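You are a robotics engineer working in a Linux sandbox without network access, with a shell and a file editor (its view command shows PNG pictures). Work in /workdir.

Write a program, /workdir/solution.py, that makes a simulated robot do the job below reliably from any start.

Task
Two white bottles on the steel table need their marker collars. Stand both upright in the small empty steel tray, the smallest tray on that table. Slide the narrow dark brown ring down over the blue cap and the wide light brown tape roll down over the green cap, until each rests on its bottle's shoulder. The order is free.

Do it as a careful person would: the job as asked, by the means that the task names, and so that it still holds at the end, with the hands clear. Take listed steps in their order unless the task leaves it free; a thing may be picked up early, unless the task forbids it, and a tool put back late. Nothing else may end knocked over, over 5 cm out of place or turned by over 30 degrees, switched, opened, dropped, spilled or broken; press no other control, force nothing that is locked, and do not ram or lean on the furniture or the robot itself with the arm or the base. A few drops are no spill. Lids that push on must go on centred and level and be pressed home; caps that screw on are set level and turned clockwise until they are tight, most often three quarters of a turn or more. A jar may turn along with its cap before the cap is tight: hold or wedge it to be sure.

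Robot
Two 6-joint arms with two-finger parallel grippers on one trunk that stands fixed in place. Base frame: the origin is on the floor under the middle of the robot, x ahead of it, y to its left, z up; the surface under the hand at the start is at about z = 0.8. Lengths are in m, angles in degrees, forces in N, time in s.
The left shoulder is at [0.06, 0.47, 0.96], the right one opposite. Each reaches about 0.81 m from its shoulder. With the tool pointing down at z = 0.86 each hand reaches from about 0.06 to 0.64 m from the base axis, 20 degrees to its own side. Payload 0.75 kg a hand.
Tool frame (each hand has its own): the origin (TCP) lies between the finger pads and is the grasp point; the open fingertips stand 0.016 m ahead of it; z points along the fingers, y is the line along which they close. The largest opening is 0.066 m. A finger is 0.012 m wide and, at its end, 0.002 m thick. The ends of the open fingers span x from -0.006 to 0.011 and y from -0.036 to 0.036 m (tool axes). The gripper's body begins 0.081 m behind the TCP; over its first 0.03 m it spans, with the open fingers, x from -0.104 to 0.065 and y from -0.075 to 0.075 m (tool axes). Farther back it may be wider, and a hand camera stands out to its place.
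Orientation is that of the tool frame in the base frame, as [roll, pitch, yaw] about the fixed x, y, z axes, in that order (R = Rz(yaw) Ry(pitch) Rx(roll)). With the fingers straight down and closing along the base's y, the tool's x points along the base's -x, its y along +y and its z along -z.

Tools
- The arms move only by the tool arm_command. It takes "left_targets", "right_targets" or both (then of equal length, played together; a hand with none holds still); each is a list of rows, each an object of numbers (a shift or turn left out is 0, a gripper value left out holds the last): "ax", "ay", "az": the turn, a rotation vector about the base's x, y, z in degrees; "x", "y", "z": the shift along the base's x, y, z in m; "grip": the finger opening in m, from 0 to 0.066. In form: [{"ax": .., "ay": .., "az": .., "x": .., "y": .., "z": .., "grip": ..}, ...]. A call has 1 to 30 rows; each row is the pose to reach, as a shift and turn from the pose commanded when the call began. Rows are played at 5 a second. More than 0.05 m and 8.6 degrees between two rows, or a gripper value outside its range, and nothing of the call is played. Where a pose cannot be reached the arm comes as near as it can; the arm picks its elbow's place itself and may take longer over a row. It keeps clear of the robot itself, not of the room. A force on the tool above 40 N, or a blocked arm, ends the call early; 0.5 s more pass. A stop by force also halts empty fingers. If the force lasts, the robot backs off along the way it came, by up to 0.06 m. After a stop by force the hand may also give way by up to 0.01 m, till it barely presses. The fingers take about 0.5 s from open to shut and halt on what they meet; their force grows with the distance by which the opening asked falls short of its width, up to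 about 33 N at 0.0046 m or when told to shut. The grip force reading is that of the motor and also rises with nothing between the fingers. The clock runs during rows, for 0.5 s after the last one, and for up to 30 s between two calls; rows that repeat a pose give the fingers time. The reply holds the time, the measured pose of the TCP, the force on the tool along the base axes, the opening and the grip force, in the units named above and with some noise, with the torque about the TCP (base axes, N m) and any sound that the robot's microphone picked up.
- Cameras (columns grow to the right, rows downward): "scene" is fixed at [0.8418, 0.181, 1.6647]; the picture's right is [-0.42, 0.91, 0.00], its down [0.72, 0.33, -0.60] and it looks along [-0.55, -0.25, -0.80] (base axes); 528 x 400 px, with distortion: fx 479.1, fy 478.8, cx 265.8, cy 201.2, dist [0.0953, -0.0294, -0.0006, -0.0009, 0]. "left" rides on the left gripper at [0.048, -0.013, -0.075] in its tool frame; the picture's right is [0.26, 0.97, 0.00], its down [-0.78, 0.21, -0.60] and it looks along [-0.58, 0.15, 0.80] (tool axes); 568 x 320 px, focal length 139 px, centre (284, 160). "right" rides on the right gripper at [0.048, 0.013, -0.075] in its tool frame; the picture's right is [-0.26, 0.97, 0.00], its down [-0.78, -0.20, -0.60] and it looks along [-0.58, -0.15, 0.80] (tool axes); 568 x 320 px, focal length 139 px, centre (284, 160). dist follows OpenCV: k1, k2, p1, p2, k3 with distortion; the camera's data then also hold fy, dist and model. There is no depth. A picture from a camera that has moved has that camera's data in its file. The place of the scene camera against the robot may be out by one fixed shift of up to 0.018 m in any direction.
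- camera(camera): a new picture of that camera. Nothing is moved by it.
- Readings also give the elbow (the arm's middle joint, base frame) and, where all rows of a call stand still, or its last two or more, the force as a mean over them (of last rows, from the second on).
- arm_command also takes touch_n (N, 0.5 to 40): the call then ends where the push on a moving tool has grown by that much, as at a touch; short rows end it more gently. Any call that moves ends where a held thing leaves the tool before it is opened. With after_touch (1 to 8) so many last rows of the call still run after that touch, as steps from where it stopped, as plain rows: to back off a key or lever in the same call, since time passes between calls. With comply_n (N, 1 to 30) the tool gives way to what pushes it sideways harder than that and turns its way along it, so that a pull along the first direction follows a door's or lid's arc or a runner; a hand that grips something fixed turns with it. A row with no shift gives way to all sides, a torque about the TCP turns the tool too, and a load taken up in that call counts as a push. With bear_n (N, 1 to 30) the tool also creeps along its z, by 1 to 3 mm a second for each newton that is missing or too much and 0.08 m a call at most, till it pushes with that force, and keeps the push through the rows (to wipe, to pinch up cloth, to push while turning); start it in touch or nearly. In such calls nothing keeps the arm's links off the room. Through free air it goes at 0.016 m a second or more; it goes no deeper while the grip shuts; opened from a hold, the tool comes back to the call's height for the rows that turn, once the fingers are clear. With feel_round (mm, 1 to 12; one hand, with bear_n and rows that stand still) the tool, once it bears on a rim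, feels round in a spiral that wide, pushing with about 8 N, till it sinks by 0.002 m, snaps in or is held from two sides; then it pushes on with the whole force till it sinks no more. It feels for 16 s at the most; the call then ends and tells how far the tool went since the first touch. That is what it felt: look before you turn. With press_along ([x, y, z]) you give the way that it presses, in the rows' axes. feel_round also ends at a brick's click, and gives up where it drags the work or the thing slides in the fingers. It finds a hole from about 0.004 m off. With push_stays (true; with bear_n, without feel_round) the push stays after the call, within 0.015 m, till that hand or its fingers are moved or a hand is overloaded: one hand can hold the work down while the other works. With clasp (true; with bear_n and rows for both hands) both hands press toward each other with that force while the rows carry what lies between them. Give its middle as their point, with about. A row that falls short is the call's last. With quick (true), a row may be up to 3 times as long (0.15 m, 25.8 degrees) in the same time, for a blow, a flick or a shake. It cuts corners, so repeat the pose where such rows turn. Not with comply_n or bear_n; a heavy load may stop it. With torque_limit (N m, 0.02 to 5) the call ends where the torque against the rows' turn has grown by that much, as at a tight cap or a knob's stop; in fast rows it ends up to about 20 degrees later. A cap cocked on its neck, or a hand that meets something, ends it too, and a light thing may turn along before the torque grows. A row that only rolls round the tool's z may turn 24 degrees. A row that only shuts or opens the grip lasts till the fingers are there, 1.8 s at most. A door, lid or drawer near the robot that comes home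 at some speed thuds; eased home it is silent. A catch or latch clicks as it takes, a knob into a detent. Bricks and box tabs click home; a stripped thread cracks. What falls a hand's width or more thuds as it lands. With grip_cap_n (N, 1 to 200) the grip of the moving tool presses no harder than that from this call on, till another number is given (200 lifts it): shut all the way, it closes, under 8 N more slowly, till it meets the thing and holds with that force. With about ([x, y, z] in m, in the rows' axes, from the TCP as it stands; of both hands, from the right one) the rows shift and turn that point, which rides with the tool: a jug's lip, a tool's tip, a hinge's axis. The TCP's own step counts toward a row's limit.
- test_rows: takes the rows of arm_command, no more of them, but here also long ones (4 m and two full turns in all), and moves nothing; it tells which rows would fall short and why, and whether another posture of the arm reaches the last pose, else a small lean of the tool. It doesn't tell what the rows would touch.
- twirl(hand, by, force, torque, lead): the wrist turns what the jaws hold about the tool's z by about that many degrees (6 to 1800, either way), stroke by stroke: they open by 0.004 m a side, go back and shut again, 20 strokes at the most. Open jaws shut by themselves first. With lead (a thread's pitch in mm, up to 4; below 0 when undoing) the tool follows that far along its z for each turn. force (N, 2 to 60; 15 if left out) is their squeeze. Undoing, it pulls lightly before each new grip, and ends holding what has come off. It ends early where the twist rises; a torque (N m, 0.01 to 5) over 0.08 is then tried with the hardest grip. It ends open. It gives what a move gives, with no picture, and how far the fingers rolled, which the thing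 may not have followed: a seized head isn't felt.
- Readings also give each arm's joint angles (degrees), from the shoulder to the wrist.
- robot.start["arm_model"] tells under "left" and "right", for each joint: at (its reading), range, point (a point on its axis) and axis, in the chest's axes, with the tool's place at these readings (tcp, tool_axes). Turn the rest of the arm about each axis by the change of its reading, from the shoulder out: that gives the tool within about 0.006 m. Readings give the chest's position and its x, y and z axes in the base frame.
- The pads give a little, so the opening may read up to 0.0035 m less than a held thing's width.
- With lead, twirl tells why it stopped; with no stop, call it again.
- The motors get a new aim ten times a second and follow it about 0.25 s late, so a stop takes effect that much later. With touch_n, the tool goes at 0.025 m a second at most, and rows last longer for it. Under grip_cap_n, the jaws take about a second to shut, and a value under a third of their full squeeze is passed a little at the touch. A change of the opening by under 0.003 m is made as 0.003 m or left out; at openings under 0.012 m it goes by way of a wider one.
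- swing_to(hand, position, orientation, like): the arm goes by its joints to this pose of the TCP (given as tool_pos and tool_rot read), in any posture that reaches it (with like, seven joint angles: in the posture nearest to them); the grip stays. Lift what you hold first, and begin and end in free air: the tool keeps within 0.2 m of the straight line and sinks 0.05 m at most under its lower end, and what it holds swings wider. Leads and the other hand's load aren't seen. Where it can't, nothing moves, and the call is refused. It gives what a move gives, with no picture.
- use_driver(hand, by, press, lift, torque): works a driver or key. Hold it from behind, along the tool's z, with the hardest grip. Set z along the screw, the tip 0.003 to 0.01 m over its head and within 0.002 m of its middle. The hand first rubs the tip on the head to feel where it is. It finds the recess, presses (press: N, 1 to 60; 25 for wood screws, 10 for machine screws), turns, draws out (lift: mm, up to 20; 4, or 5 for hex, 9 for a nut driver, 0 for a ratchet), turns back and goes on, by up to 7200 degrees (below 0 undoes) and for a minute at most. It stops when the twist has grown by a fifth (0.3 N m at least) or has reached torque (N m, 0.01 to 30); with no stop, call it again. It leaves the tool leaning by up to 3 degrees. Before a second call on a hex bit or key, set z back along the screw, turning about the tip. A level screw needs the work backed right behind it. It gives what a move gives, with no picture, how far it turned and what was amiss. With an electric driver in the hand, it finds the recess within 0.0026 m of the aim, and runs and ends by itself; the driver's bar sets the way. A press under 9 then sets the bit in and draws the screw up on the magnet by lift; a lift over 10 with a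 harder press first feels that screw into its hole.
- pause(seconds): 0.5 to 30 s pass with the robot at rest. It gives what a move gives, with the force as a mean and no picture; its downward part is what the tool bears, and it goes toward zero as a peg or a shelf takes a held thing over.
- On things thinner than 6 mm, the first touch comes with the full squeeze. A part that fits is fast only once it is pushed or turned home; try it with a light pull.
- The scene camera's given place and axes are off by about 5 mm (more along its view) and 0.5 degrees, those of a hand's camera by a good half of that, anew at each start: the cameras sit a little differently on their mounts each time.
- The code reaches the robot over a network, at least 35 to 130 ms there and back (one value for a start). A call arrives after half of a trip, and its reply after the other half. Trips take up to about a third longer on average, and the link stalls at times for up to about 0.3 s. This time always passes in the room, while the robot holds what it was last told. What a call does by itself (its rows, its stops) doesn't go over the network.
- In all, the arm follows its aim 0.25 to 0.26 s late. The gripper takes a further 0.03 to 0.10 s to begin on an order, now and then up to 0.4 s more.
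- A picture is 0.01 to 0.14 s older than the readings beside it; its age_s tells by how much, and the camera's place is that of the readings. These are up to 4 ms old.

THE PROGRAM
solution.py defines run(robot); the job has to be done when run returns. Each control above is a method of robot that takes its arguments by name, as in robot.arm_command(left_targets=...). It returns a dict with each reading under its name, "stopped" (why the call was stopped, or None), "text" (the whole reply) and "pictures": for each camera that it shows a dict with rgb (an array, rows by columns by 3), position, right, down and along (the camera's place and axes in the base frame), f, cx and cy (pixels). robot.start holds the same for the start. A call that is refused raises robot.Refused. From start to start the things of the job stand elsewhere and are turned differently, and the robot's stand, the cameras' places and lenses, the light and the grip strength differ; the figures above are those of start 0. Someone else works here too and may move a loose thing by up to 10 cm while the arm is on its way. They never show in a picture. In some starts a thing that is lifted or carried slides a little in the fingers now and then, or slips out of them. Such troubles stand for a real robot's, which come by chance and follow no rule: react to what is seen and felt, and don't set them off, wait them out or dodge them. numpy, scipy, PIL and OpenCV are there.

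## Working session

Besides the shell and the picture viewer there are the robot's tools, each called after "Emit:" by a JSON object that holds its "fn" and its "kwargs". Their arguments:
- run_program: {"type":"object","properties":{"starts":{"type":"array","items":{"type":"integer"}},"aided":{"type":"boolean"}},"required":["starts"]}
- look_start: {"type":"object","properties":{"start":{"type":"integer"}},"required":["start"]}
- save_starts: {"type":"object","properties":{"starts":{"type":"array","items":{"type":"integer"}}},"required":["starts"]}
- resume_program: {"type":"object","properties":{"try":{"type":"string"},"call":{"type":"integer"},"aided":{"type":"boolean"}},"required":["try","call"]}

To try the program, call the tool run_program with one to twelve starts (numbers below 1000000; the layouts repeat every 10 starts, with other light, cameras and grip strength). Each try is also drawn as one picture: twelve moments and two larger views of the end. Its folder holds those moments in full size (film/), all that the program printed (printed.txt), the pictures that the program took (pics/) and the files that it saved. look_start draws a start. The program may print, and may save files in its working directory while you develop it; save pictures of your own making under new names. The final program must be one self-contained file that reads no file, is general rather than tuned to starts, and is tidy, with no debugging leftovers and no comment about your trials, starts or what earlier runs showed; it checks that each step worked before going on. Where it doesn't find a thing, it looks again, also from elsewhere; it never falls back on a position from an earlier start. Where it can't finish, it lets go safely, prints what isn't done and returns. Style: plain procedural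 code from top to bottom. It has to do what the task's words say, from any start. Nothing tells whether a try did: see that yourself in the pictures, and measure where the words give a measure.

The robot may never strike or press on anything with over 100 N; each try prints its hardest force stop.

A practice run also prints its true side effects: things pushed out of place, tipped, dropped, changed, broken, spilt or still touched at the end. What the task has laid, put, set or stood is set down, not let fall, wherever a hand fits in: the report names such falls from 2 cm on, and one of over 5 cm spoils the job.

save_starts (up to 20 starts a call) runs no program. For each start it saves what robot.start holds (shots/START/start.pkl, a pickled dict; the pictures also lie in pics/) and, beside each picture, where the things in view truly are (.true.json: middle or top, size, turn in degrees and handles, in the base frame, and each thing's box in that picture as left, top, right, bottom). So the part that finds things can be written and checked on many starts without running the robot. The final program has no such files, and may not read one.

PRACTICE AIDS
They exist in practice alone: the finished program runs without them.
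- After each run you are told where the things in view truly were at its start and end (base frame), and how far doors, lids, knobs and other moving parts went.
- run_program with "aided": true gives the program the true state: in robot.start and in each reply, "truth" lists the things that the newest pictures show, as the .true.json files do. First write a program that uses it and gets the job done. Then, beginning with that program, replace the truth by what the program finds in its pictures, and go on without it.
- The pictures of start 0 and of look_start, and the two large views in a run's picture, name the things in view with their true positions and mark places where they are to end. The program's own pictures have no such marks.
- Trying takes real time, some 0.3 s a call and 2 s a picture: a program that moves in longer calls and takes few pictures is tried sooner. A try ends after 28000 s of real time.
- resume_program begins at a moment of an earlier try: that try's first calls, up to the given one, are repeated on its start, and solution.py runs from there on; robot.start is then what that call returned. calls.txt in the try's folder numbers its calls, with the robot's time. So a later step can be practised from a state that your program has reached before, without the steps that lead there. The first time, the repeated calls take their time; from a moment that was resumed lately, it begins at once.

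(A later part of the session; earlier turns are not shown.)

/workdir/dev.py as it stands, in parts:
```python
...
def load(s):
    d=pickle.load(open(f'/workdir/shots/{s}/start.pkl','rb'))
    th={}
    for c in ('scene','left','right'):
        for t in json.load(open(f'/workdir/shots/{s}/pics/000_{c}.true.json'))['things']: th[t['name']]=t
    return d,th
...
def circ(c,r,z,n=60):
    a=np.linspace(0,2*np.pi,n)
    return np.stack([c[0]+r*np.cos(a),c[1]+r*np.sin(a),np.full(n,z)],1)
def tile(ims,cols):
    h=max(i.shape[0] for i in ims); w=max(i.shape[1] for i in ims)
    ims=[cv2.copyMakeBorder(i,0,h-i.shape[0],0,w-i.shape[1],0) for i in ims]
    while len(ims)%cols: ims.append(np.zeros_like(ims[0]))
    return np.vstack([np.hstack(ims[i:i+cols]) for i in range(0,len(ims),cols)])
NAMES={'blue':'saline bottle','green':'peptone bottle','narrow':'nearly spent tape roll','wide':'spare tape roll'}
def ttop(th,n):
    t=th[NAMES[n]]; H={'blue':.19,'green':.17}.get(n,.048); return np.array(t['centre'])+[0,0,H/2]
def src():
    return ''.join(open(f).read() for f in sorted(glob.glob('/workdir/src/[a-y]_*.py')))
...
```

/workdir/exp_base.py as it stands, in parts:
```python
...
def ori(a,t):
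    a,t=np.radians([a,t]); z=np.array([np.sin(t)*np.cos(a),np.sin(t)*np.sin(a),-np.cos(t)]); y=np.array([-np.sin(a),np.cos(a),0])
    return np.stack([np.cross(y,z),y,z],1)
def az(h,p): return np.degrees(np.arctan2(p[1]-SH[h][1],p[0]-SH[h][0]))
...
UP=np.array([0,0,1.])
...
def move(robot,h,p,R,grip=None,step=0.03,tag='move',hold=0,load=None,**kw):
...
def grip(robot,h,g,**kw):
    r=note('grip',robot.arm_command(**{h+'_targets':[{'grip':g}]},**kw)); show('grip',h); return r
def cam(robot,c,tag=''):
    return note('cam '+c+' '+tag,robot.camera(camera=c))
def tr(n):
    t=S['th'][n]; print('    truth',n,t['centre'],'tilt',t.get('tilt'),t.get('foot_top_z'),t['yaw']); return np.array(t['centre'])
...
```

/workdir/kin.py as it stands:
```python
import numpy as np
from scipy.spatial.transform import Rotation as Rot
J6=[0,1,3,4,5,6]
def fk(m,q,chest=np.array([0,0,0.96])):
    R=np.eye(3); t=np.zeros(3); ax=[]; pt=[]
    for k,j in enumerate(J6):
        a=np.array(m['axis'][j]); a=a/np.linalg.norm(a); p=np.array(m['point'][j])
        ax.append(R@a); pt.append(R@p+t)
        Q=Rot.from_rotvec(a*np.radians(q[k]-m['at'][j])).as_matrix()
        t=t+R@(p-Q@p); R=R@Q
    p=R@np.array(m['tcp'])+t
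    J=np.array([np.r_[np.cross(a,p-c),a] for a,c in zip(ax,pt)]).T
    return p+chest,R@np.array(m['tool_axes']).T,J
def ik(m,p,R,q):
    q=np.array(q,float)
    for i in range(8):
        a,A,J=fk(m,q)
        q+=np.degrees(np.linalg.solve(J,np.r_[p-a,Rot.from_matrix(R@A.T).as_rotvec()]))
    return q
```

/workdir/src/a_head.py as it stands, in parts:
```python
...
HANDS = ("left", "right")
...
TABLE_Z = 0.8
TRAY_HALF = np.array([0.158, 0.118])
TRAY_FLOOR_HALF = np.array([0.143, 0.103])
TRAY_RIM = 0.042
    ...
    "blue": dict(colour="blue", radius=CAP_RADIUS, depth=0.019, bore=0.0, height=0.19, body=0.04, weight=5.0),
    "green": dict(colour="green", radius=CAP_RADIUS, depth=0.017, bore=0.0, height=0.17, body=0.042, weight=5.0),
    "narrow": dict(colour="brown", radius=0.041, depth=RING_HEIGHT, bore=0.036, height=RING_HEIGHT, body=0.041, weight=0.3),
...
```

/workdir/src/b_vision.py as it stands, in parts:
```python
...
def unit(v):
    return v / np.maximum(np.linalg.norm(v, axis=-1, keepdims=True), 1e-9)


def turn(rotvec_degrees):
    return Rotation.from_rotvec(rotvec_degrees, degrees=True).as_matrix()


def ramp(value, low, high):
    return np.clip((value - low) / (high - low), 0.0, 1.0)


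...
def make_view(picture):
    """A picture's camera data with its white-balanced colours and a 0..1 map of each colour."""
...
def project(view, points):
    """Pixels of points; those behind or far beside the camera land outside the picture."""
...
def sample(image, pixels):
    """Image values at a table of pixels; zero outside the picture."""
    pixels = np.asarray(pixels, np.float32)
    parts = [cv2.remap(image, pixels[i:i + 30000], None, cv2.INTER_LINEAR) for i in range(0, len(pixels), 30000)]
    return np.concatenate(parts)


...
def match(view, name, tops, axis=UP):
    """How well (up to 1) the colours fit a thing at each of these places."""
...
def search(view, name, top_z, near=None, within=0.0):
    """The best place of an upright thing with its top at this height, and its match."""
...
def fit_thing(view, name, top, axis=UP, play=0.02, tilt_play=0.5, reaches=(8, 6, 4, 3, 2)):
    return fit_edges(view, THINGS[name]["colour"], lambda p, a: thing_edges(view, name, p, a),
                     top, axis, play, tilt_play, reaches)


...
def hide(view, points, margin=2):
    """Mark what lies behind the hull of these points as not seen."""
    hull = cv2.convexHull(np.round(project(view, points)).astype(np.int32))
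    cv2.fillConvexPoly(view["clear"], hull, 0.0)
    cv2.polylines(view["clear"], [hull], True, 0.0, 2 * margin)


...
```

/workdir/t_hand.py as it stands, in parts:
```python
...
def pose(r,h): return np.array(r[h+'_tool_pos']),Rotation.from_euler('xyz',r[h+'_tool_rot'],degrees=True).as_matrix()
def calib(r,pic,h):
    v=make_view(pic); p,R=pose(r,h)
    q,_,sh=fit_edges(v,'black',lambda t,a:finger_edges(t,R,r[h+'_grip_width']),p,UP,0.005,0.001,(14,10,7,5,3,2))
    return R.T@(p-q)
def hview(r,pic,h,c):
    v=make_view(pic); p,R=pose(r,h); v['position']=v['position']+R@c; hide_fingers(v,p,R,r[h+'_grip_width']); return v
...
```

```bash
cd /workdir; sed -i 's/depth=0.017/depth=0.0185/' src/a_head.py; cat > an4.py <<'EOF'
from t_hand import *
from kin import fk,J6
from scipy.optimize import least_squares
for s in (0,4,5,8,3):
    L=pickle.load(open(f'runs/007_start{s}/log.pkl','rb')); st=L[0][1]; _,th=load(s)
    for h in HANDS:
        c=calib(st,st['pictures'][h],h); O=[]
        for i,(tag,r) in enumerate(L):
            if 'left_tool_pos' in r: last=r
            if h not in r.get('pictures',{}): continue
            v=hview(last,r['pictures'][h],h,c); p,R=pose(last,h); J=fk(st['arm_model'][h],np.array(last[h+'_joint angles'])[J6])[2]
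            for n in NAMES:
                t=ttop(th,n); q,sc=search(v,n,t[2],t,0.08)
                if sc<0.6: continue
                q,a,sh=fit_thing(v,n,q,play=0.05,tilt_play=3)
                if sh>0.7 and np.linalg.norm(q-p)<0.5: O.append((i,p,R,J,q,t,v['position']))
        def res(x,m):
            out=[]
            for i,p,R,J,q,t,cp in O:
                if m=='tool': w=R@x[:3]; tt=x[3:6]
                if m=='base': w=x[:3]; tt=x[3:6]
                if m=='both': w=R@x[:3]+x[6:9]; tt=x[3:6]+R@x[9:12]
                if m=='joint': w=J[3:]@x[:6]; tt=J[:3]@x[:6]
                if m=='jrot': w=J[3:]@x[:6]; tt=x[6:9]
                e=p+tt+turn(np.degrees(w))@(q-p)-t; d=np.linalg.norm(t-cp); u=unit(t-cp)
                out+=list((e-u*(e@u))/(0.001+0.002*d)+u*(e@u)/(0.001+0.02*d))
            return np.r_[out,x/0.05]
        line='%d %s n=%d'%(s,h,len(O))
        for m,k in (('tool',6),('base',6),('both',12),('joint',6),('jrot',9)):
            f=least_squares(res,np.zeros(k),args=(m,),loss='soft_l1'); line+=' | %s %.2f'%(m,np.sqrt(np.mean(f.fun**2)))
            if m=='tool': line+=' %s %s'%(np.degrees(f.x[:3]),f.x[3:]*1000)
            if m=='joint': line+=' %s'%(np.degrees(f.x))
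        print(line)
EOF
python3 an4.py
```

```text
0 left n=19 | tool 1.31 [-0.7  0.4  2.3] [ 0.7  6.4 -2.5] | base 0.85 | both 0.56 | joint 0.49 [-0.2  0.5 -0.7 -0.5  1.4 -2.3] | jrot 0.43
0 right n=20 | tool 0.88 [ 0.1  0.1 -3.5] [ 3.3 -1.2 -1.4] | base 1.15 | both 0.52 | joint 0.58 [ 0.3  0.4 -0.4 -0.8  0.1 -3.3] | jrot 0.57
4 left n=15 | tool 3.71 [-0.8 -1.2 -0.7] [14. 24. -3.] | base 2.59 | both 1.64 | joint 0.65 [ 1.7  0.8 -0.8 -5.3  0.7  2.6] | jrot 0.79
4 right n=15 | tool 1.34 [-0.5 -0.2  0.3] [-13.2  -2.6   0. ] | base 0.90 | both 0.64 | joint 0.57 [-0.5 -0.4  0.3  1.8  1.1  0.4] | jrot 0.53
5 left n=16 | tool 2.34 [-0.4  1.1 -0.4] [12.7 17.1 -8.2] | base 1.42 | both 0.92 | joint 0.59 [ 0.7  0.7 -0.8 -3.6  1.2  0.4] | jrot 0.63
5 right n=17 | tool 2.98 [-0.  -0.4 -1.1] [20.4 -3.1 -3.6] | base 1.64 | both 1.34 | joint 0.71 [ 1.9  0.4 -0.8 -4.  -1.2  0.2] | jrot 0.88
8 left n=18 | tool 1.02 [ 0.1 -0.6 -1.3] [-3.2 -4.   2.5] | base 0.65 | both 0.56 | joint 0.45 [-0.1 -0.1 -0.1  1.  -0.4  1. ] | jrot 0.43
8 right n=23 | tool 2.39 [ 0.2 -0.1 -1.3] [  9.4 -12.7  -4.8] | base 1.54 | both 1.08 | joint 0.51 [ 1.1  0.6 -0.6 -2.8  0.1 -0.1] | jrot 0.53
3 left n=15 | tool 1.96 [-0.5 -1.   1.2] [-9.5 12.   3.4] | base 1.32 | both 0.82 | joint 0.73 [-1.3  0.7 -1.3  0.9  2.9 -1.2] | jrot 0.68
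3 right n=18 | tool 1.13 [ 0.3 -0.2  1.8] [ 5.  -6.3 -0.5] | base 1.16 | both 0.52 | joint 0.60 [ 0.2  0.3 -0.4 -1.3  0.5  1.9] | jrot 0.53
```

```bash
cd /workdir; cat >> src/b_vision.py <<'EOF'


def search_tray(view, middle, span, yaws):
    """The best fit of the small tray's bright rim and dark walls: middle, yaw and match."""
    cell, border = 0.003, 70
    half = np.ceil(np.array(span) / cell).astype(int) + border
    cells = np.dstack(np.meshgrid(np.arange(2 * half[0] + 1), np.arange(2 * half[1] + 1))).astype(np.float32)
    plane = np.dstack([middle + (cells - half) * cell, np.full(cells.shape[:2], TABLE_Z + TRAY_RIM)])
    pixels = project(view, plane)
    shade = np.log(sample(view["light"], pixels) + 8)
    plain = view["clear"] * (1 - np.maximum.reduce([view["brown"], view["blue"], view["green"]]))
    robot = cv2.morphologyEx(sample(view["black"], pixels), cv2.MORPH_OPEN, np.ones((21, 21), np.uint8))
    seen = cv2.erode(sample(plain, pixels) * (1 - robot), np.ones((5, 5), np.uint8))
    parallax = ((view["position"] - plane)[..., :2] * (TRAY_RIM - TRAY_FLOOR) / (view["position"][2] - TABLE_Z))
    rows, columns = shade.shape[0] - 2 * border, shade.shape[1] - 2 * border
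    best = (None, 0.0, 0.0)
    for yaw in yaws:
        sides = []
        for k in range(4):
            normal = turn([0, 0, yaw + 90 * k])[:2, 0].astype(np.float32)
            wall = (parallax @ normal - 0.013)[..., None].astype(np.float32) / cell
            way = np.sign(wall)
            dark = sample(shade, cells + normal * way * np.clip(np.abs(wall) / 2, 2, 2.5))
            foot = sample(shade, cells + normal * way * np.maximum(np.abs(wall) * 0.65, 2))
            floor = sample(shade, cells + normal * (np.minimum(wall, 0) - 4))
            fits = ramp(shade - dark, 0.03, 0.5) * (0.4 + 0.6 * ramp(floor - foot, -0.1, 0.25)) * seen + 0.15 * (1 - seen)
            total = np.zeros((rows, columns), np.float32)
            for t in np.linspace(-1, 1, 14) * (TRAY_HALF[1 - k % 2] - 0.025):
                i, j = np.round((normal * TRAY_HALF[k % 2] + t * normal[::-1] * [1, -1]) / cell).astype(int) + border
                total += fits[j:j + rows, i:i + columns]
            sides.append(total / 14)
        score = np.mean(np.sqrt(sides), axis=0) ** 2
        j, i = np.unravel_index(score.argmax(), score.shape)
        if score[j, i] > best[2]:
            best = (plane[j + border, i + border, :2], float(yaw), float(score[j, i]))
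    return best
EOF
cat > t_tray.py <<'EOF'
from dev import *
exec(src())
import time
E=[]
for s in range(0,60):
    d,th=load(s); v=make_view(d['pictures']['scene']); t0=time.time()
    c,y,sc=search_tray(v,np.array([0.55,0]),(0.27,0.45),range(0,180,3)); t=th['steel tray']; dt=time.time()-t0
    w=ttop(th,'wide'); off=fit_thing(v,'wide',search(v,'wide',w[2])[0],play=[.02,.02,1e-4],reaches=(3,2,2))[0]-w
    e=(c-t['top'][:2]-off[:2])*1000; ey=(y-t['yaw']+90)%180-90
    hide(v,circ(t['top'],0.17,0.83)); s2=search_tray(v,np.array([0.55,0]),(0.27,0.45),range(0,180,6))[2]
    E.append(np.r_[e,ey,sc*100,s2*100])
    if np.linalg.norm(e)>10 or sc<0.55 or s2>0.4: print(s,e,ey,'%.2f %.2f'%(sc,s2),'%.1f'%dt)
E=np.array(E); print(E.mean(0),E.std(0),E.min(0),E.max(0),dt)
EOF
time python3 t_tray.py
```

```text
0 [7.5 2.3] 0.0 0.47 0.31 3.1
1 [0.3 0.1] -1.0 0.42 0.22 2.7
3 [ 5.8 -1.3] -4.0 0.39 0.22 3.0
4 [ 0.4 -6.4] 2.0 0.45 0.29 2.8
6 [-0.9  6.1] 1.0 0.52 0.29 3.2
13 [-1.4  1.7] -1.0 0.42 0.32 2.9
15 [10.6  3.3] 0.0 0.38 0.29 3.1
16 [ 4.7 10. ] 1.0 0.38 0.29 3.0
18 [1.2 3.8] 3.0 0.42 0.36 2.8
20 [-2.6  5.1] 0.0 0.36 0.35 3.4
21 [3.3 0.4] -1.0 0.54 0.29 3.4
24 [-3.7 -2.3] -1.0 0.45 0.23 3.2
25 [332.8  24.3] 0.0 0.41 0.41 3.0
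26 [ 6.6 -1.4] 4.0 0.45 0.32 2.6
27 [0.9 9. ] 3.0 0.36 0.29 3.1
28 [328.2  32.6] 3.0 0.38 0.37 3.1
30 [-5.8 -1.2] 0.0 0.42 0.23 2.9
31 [4.8 2.5] -4.0 0.52 0.37 2.6
32 [ 3.1 -1.2] 4.0 0.43 0.24 2.9
34 [4.3 0.3] -2.0 0.41 0.29 2.9
35 [ 9.5 -3.9] 0.0 0.45 0.32 3.0
36 [4.3 1.6] 4.0 0.46 0.32 3.0
38 [-3.5  3.5] 3.0 0.37 0.35 3.0
40 [290.8 -48.1] -90.0 0.30 0.30 2.7
41 [1.9 2.4] -1.0 0.55 0.42 2.3
44 [4.  6.6] 1.0 0.39 0.25 2.9
47 [ 2.7 -4.3] -3.0 0.30 0.36 2.6
48 [-4.6  1.2] 3.0 0.52 0.32 2.6
49 [0.4 1.2] 0.0 0.78 0.44 2.6
50 [-1.3  7.3] 0.0 0.30 0.29 2.2
51 [-2.1  1. ] -1.0 0.54 0.36 1.9
52 [4.1 0.5] -2.0 0.51 0.28 2.0
53 [6.7 1.6] -4.0 0.36 0.24 1.9
56 [1.1 0.8] 4.0 0.42 0.26 1.9
57 [-1.5 -0.4] 0.0 0.53 0.31 1.9
58 [324.8 -32.5] 3.0 0.40 0.40 2.2
59 [ 2.6 -0.4] 0.0 0.51 0.29 1.9
[22.6  0.4 -1.2 51.6 29.9] [79.4  9.7 11.7 12.7  5.3] [ -5.8 -48.1 -90.   29.5  20.5] [332.8  32.6   4.   82.5  44.3] 1.9087655544281006
real	4m20.189s
user	4m35.236s
sys	0m25.376s
```

```bash
cd /workdir; cat > an5.py <<'EOF'
from dev import *
exec(src())
ims=[]
for s in (20,25,28,40,47,50,58,3,16,53,49,2):
    d,th=load(s); v=make_view(d['pictures']['scene']); t=th['steel tray']
    w=ttop(th,'wide'); off=fit_thing(v,'wide',search(v,'wide',w[2])[0],play=[.02,.02,1e-4],reaches=(3,2,2))[0]-w
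    a,b=np.meshgrid(np.arange(-200,200)*.001,np.arange(-160,160)*.001)
    X=np.dstack([a,b,0*a])@turn([0,0,t['yaw']]).T+[t['top'][0]+off[0],t['top'][1]+off[1],.842]
    im=cv2.remap(d['pictures']['scene']['rgb'][:,:,::-1],project(v,X).astype(np.float32),None,cv2.INTER_CUBIC)
    im[[40,280],::20]=(0,0,255); im[::20,[40,360]]=(0,0,255)
    cv2.putText(im,str(s),(190,160),0,.6,(0,0,255),2); ims.append(im)
cv2.imwrite('v/z.png',tile(ims,4))
EOF
python3 an5.py
```

```text
(no output)
```

View /workdir/v/z.png

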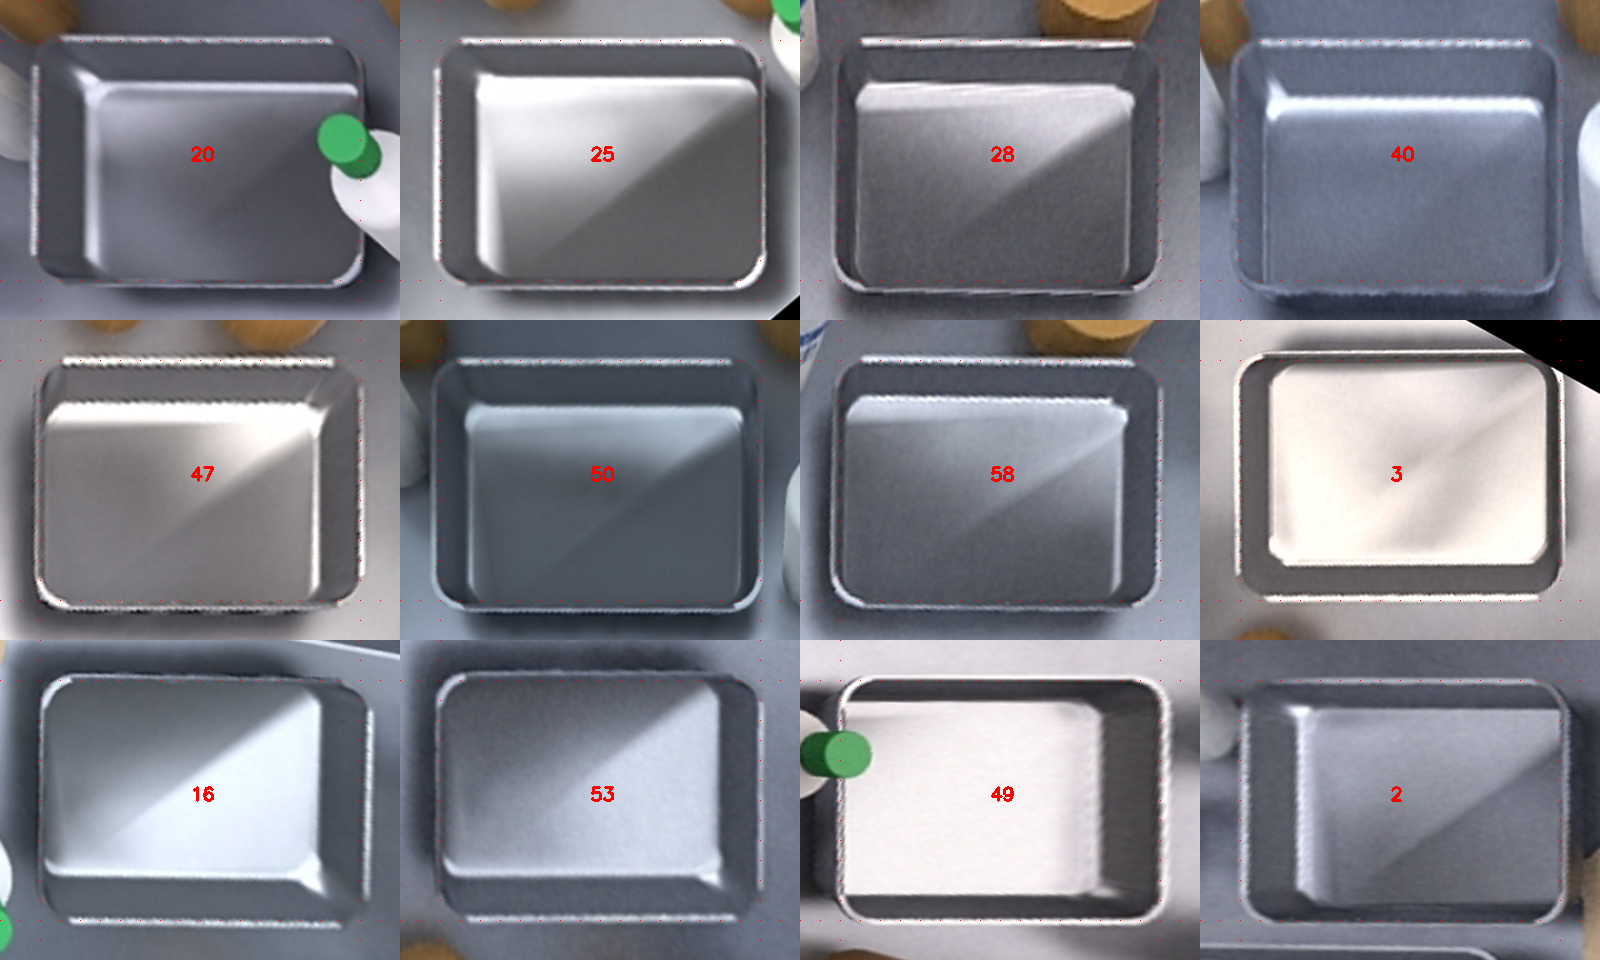

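```bash
cd /workdir; python3 - <<'EOF'
s=open('src/b_vision.py').read()
s=s[:s.index('def search_tray')]+'''def tray_rim(yaw):
    """Points round the tray's rim, from its middle, and the direction of the rim's normal at each."""
    points, normals = [], []
    for k in range(4):
        out, along = TRAY_HALF[k % 2], TRAY_HALF[1 - k % 2] - TRAY_CORNER
        bend = np.radians(np.arange(5, 90, 10))
        side = [(out, t) for t in np.arange(-along, along, 0.008)]
        corner = np.column_stack([out - TRAY_CORNER * (1 - np.cos(bend)), along + TRAY_CORNER * np.sin(bend)])
        points.append(np.vstack([side, corner]) @ turn([0, 0, yaw + 90 * k])[:2, :2].T)
        normals.append(np.r_[np.zeros(len(side)), bend] + np.radians(yaw + 90 * k))
    return np.vstack(points), np.concatenate(normals)


def search_tray(view, middle, span, yaws):
    """The best fit of the small tray's rim to the picture's fine lines: middle, yaw and match."""
    cell, border = 0.003, 70
    half = np.ceil(np.array(span) / cell).astype(int) + border
    cells = np.dstack(np.meshgrid(np.arange(0, 2 * half[0] + 1, 0.5), np.arange(0, 2 * half[1] + 1, 0.5)))
    plane = np.dstack([middle + (cells - half) * cell, np.full(cells.shape[:2], TABLE_Z + TRAY_RIM)])
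    pixels = project(view, plane)
    shade = np.log(sample(view["light"], pixels) + 30)
    shade = cv2.GaussianBlur(shade, (0, 0), 0.7) - cv2.GaussianBlur(shade, (0, 0), 2.5)
    plain = view["clear"] * (1 - np.maximum.reduce([view["brown"], view["blue"], view["green"]]))
    seen = cv2.erode(sample(plain, pixels), np.ones((9, 9), np.uint8))
    gy, gx = np.gradient(shade)
    cos2, sin2, energy = (cv2.GaussianBlur(m, (0, 0), 2) for m in (gx * gx - gy * gy, 2 * gx * gy, gx * gx + gy * gy))
    if seen.max() < 0.5:
        return None, 0.0, 0.0
    grain = 3 * np.median(energy[seen > 0.5]) + 4e-6
    scale = seen / (0.7 * energy + 0.4 * cv2.GaussianBlur(energy, (0, 0), 6) + grain)
    cos2, sin2 = (cos2 * scale)[::2, ::2].copy(), (sin2 * scale)[::2, ::2].copy()
    best = (None, 0.0, 0.0)
    for yaw in yaws:
        points, normals = tray_rim(yaw)
        columns, rows = (np.round(points / cell).astype(int) + border).T
        score = 0
        for lines, expected in ((cos2, np.cos(2 * normals)), (sin2, np.sin(2 * normals))):
            pattern = np.zeros((2 * border + 1, 2 * border + 1), np.float32)
            np.add.at(pattern, (rows, columns), expected / len(points))
            score = score + cv2.matchTemplate(lines, pattern, cv2.TM_CCORR)
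        j, i = np.unravel_index(score.argmax(), score.shape)
        if score[j, i] > best[2]:
            best = (plane[2 * (j + border), 2 * (i + border), :2], float(yaw), float(score[j, i]))
    return best
'''
open('src/b_vision.py','w').write(s)
s=open('src/a_head.py').read()
s=s.replace("TRAY_HALF = np.array([0.158, 0.118])","TRAY_HALF = np.array([0.162, 0.122])\nTRAY_CORNER = 0.032")
open('src/a_head.py','w').write(s)
EOF
sed -i 's/sc<0.55 or s2>0.4/sc<0.55 or s2>0.42/' t_tray.py; time python3 t_tray.py
```

```text
7 [1.9 3.3] 0.0 0.92 0.50 0.3
28 [10.2  2.6] 0.0 0.89 0.40 0.2
[ 2.9  0.7  0.1 89.7 33.4] [3.2 3.2 0.9 9.5 5.2] [-6.7 -5.7 -2.  58.1 24.1] [ 10.2   6.2   2.  104.8  50.2] 0.2630789279937744
real	0m36.262s
user	0m35.723s
sys	0m1.486s
```

```bash
cd /workdir; cat exp_base.py > solution.py; cat >> solution.py <<'EOF'
def main(robot):
    for h,sg in (('left',1),('right',-1)):
        move(robot,h,[0.25,sg*0.47,1.13],ori(0,0))
    grip(robot,'left',0); cam(robot,'left'); grip(robot,'left',0.066)
    h='right'; sg=-1
    for n,top,t,T in (('saline bottle',0.99,[0.57,-0.10],62),('peptone bottle',0.97,[0.57,-0.24],12)):
        c=tr(n); R=ori(az(h,c),T); u=np.cross(R[:,1],UP); k=np.tan(np.radians(T-10))
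        move(robot,h,[0.42,-0.25,1.1],ori(30,T/2))
        move(robot,h,np.array([c[0],c[1],top+0.09])-0.09*k*u,R)
        cam(robot,h); c=tr(n)
        move(robot,h,np.array([c[0],c[1],top+0.035])-0.035*k*u,R)
        cam(robot,h); c=tr(n)
        g=np.array([c[0],c[1],top-0.009])-0.005*R[:,2]
        move(robot,h,g,R,step=0.015)
        move(robot,h,g,R,step=0.015)
        cam(robot,h); tr(n)
        grip(robot,h,0)
        move(robot,h,g+[0,0,0.062],R,step=0.015,load=5)
        cam(robot,h); tr(n)
        R=ori(az(h,t),T); g=np.array([t[0],t[1],top-0.009])-0.005*R[:,2]
        move(robot,h,g+[0,0,0.062],R,step=0.02)
        cam(robot,h); cam(robot,'scene'); tr(n)
        for z in (0.012,0.002,-0.004):
            move(robot,h,g+[0,0,z],R,step=0.015)
        grip(robot,h,0.066)
        move(robot,h,g+[0,0,0.08]-0.08*k*np.cross(R[:,1],UP),R,step=0.02,load=0)
        cam(robot,h); tr(n)
        move(robot,h,[0.35,sg*0.33,1.12],ori(-sg*30,0))
        cam(robot,'scene')
    for n,b,top,rm,wl,ld,rest,T,sd in (('nearly spent tape roll','saline bottle',0.994,0.0385,0.006,0.3,-0.003,42,1),('spare tape roll','peptone bottle',0.974,0.048,0.027,2,0.004,12,-1)):
        c=tr(n); bb=tr(b)
        R=ori(az(h,c),T)
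        g=c-sd*rm*R[:,1]-0.006*R[:,2]; g[2]=0.848
        move(robot,h,g+[0,0,0.2],R,grip=wl+0.034)
        cam(robot,h); c=tr(n); g=c-sd*rm*R[:,1]-0.006*R[:,2]; g[2]=0.848
        move(robot,h,g+[0,0,0.04],R)
        cam(robot,h); tr(n)
        move(robot,h,g+[0,0,-0.006],R,step=0.015)
        move(robot,h,g+[0,0,-0.006],R,step=0.015)
        cam(robot,h); tr(n)
        grip(robot,h,0)
        cam(robot,h); tr(n)
        move(robot,h,g+[0,0,0.03],R,step=0.015,load=ld)
        cam(robot,h); tr(n)
        move(robot,h,[g[0],g[1],top+0.07],R)
        R=ori(az(h,bb),T); g=bb-sd*rm*R[:,1]; g[2]=top
        move(robot,h,g+[0,0,0.06]+sd*(0.055+wl*1.7)*-R[:,1],R)
        cam(robot,h); tr(n)
        move(robot,h,g+[0,0,0.06]+sd*(0.055+wl*1.7)*R[:,1],R)
        cam(robot,h); tr(n)
        move(robot,h,g+[0,0,0.06],R)
        cam(robot,h); cam(robot,'scene'); e=tr(n)-tr(b); g[:2]=pose(h)[0][:2]-e[:2]
        for z in (0.055,0.03,rest+0.004,rest-0.006,rest-0.012):
            move(robot,h,g+[0,0,z],R,step=0.01)
            cam(robot,h); tr(n)
        grip(robot,h,wl+0.009)
        cam(robot,h); tr(n); tr(b)
        move(robot,h,g+[0,0,0.06],R,step=0.01,load=0)
        cam(robot,h); tr(n); tr(b)
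        move(robot,h,[0.28,sg*0.33,1.12],ori(-sg*30,0),grip=0.066)
        cam(robot,'scene'); tr(n); tr(b)
EOF
```

```text
(no output)
```

Emit:
{"fn": "run_program", "kwargs": {"starts": [2], "aided": true}}

```text
start 2: the program ran to its end; ended at 116 s after 119 calls; force stops 2, the hardest at 40 N; side effects: taper tape tipped; reagent tipped; steel tray was pushed out of place; picture: runs/008_start2/film.png
truly, at the start (base frame, m): saline bottle middle [0.526, 0.084, 0.895], turned -88.0 degrees; steel tray top [0.611, -0.17, 0.804], turned -91.0 degrees; nearly spent tape roll middle [0.302, -0.12, 0.824], turned -158.0 degrees; peptone bottle middle [0.492, -0.535, 0.885], turned 68.0 degrees; spare tape roll middle [0.317, -0.446, 0.824], turned -74.0 degrees; steel freezing tray middle [0.611, -0.17, 0.821], turned -91.0 degrees
truly, at the end (base frame, m): saline bottle middle [0.043, 0.198, 0.085], turned 97.0 degrees; steel tray top [0.636, -0.249, 0.804], turned -83.0 degrees; nearly spent tape roll middle [0.151, 0.098, 0.086], turned 108.0 degrees; peptone bottle middle [0.569, -0.24, 0.889], turned 100.0 degrees; spare tape roll middle [0.569, -0.239, 0.954], turned -57.0 degrees
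truly, parts that move: third carton left flap turns from 90 (shut) to 0 (open) degrees: -0 at the start, -0 to -0 on the way, -0 at the end; third carton front flap turns from 90 (shut) to 0 (open) degrees: 0 at the start, 0 to 0 on the way, 0 at the end; third carton lid turns from 90 (shut) to 0 (open) degrees: -0 at the start, -0 to -0 on the way, -0 at the end
```

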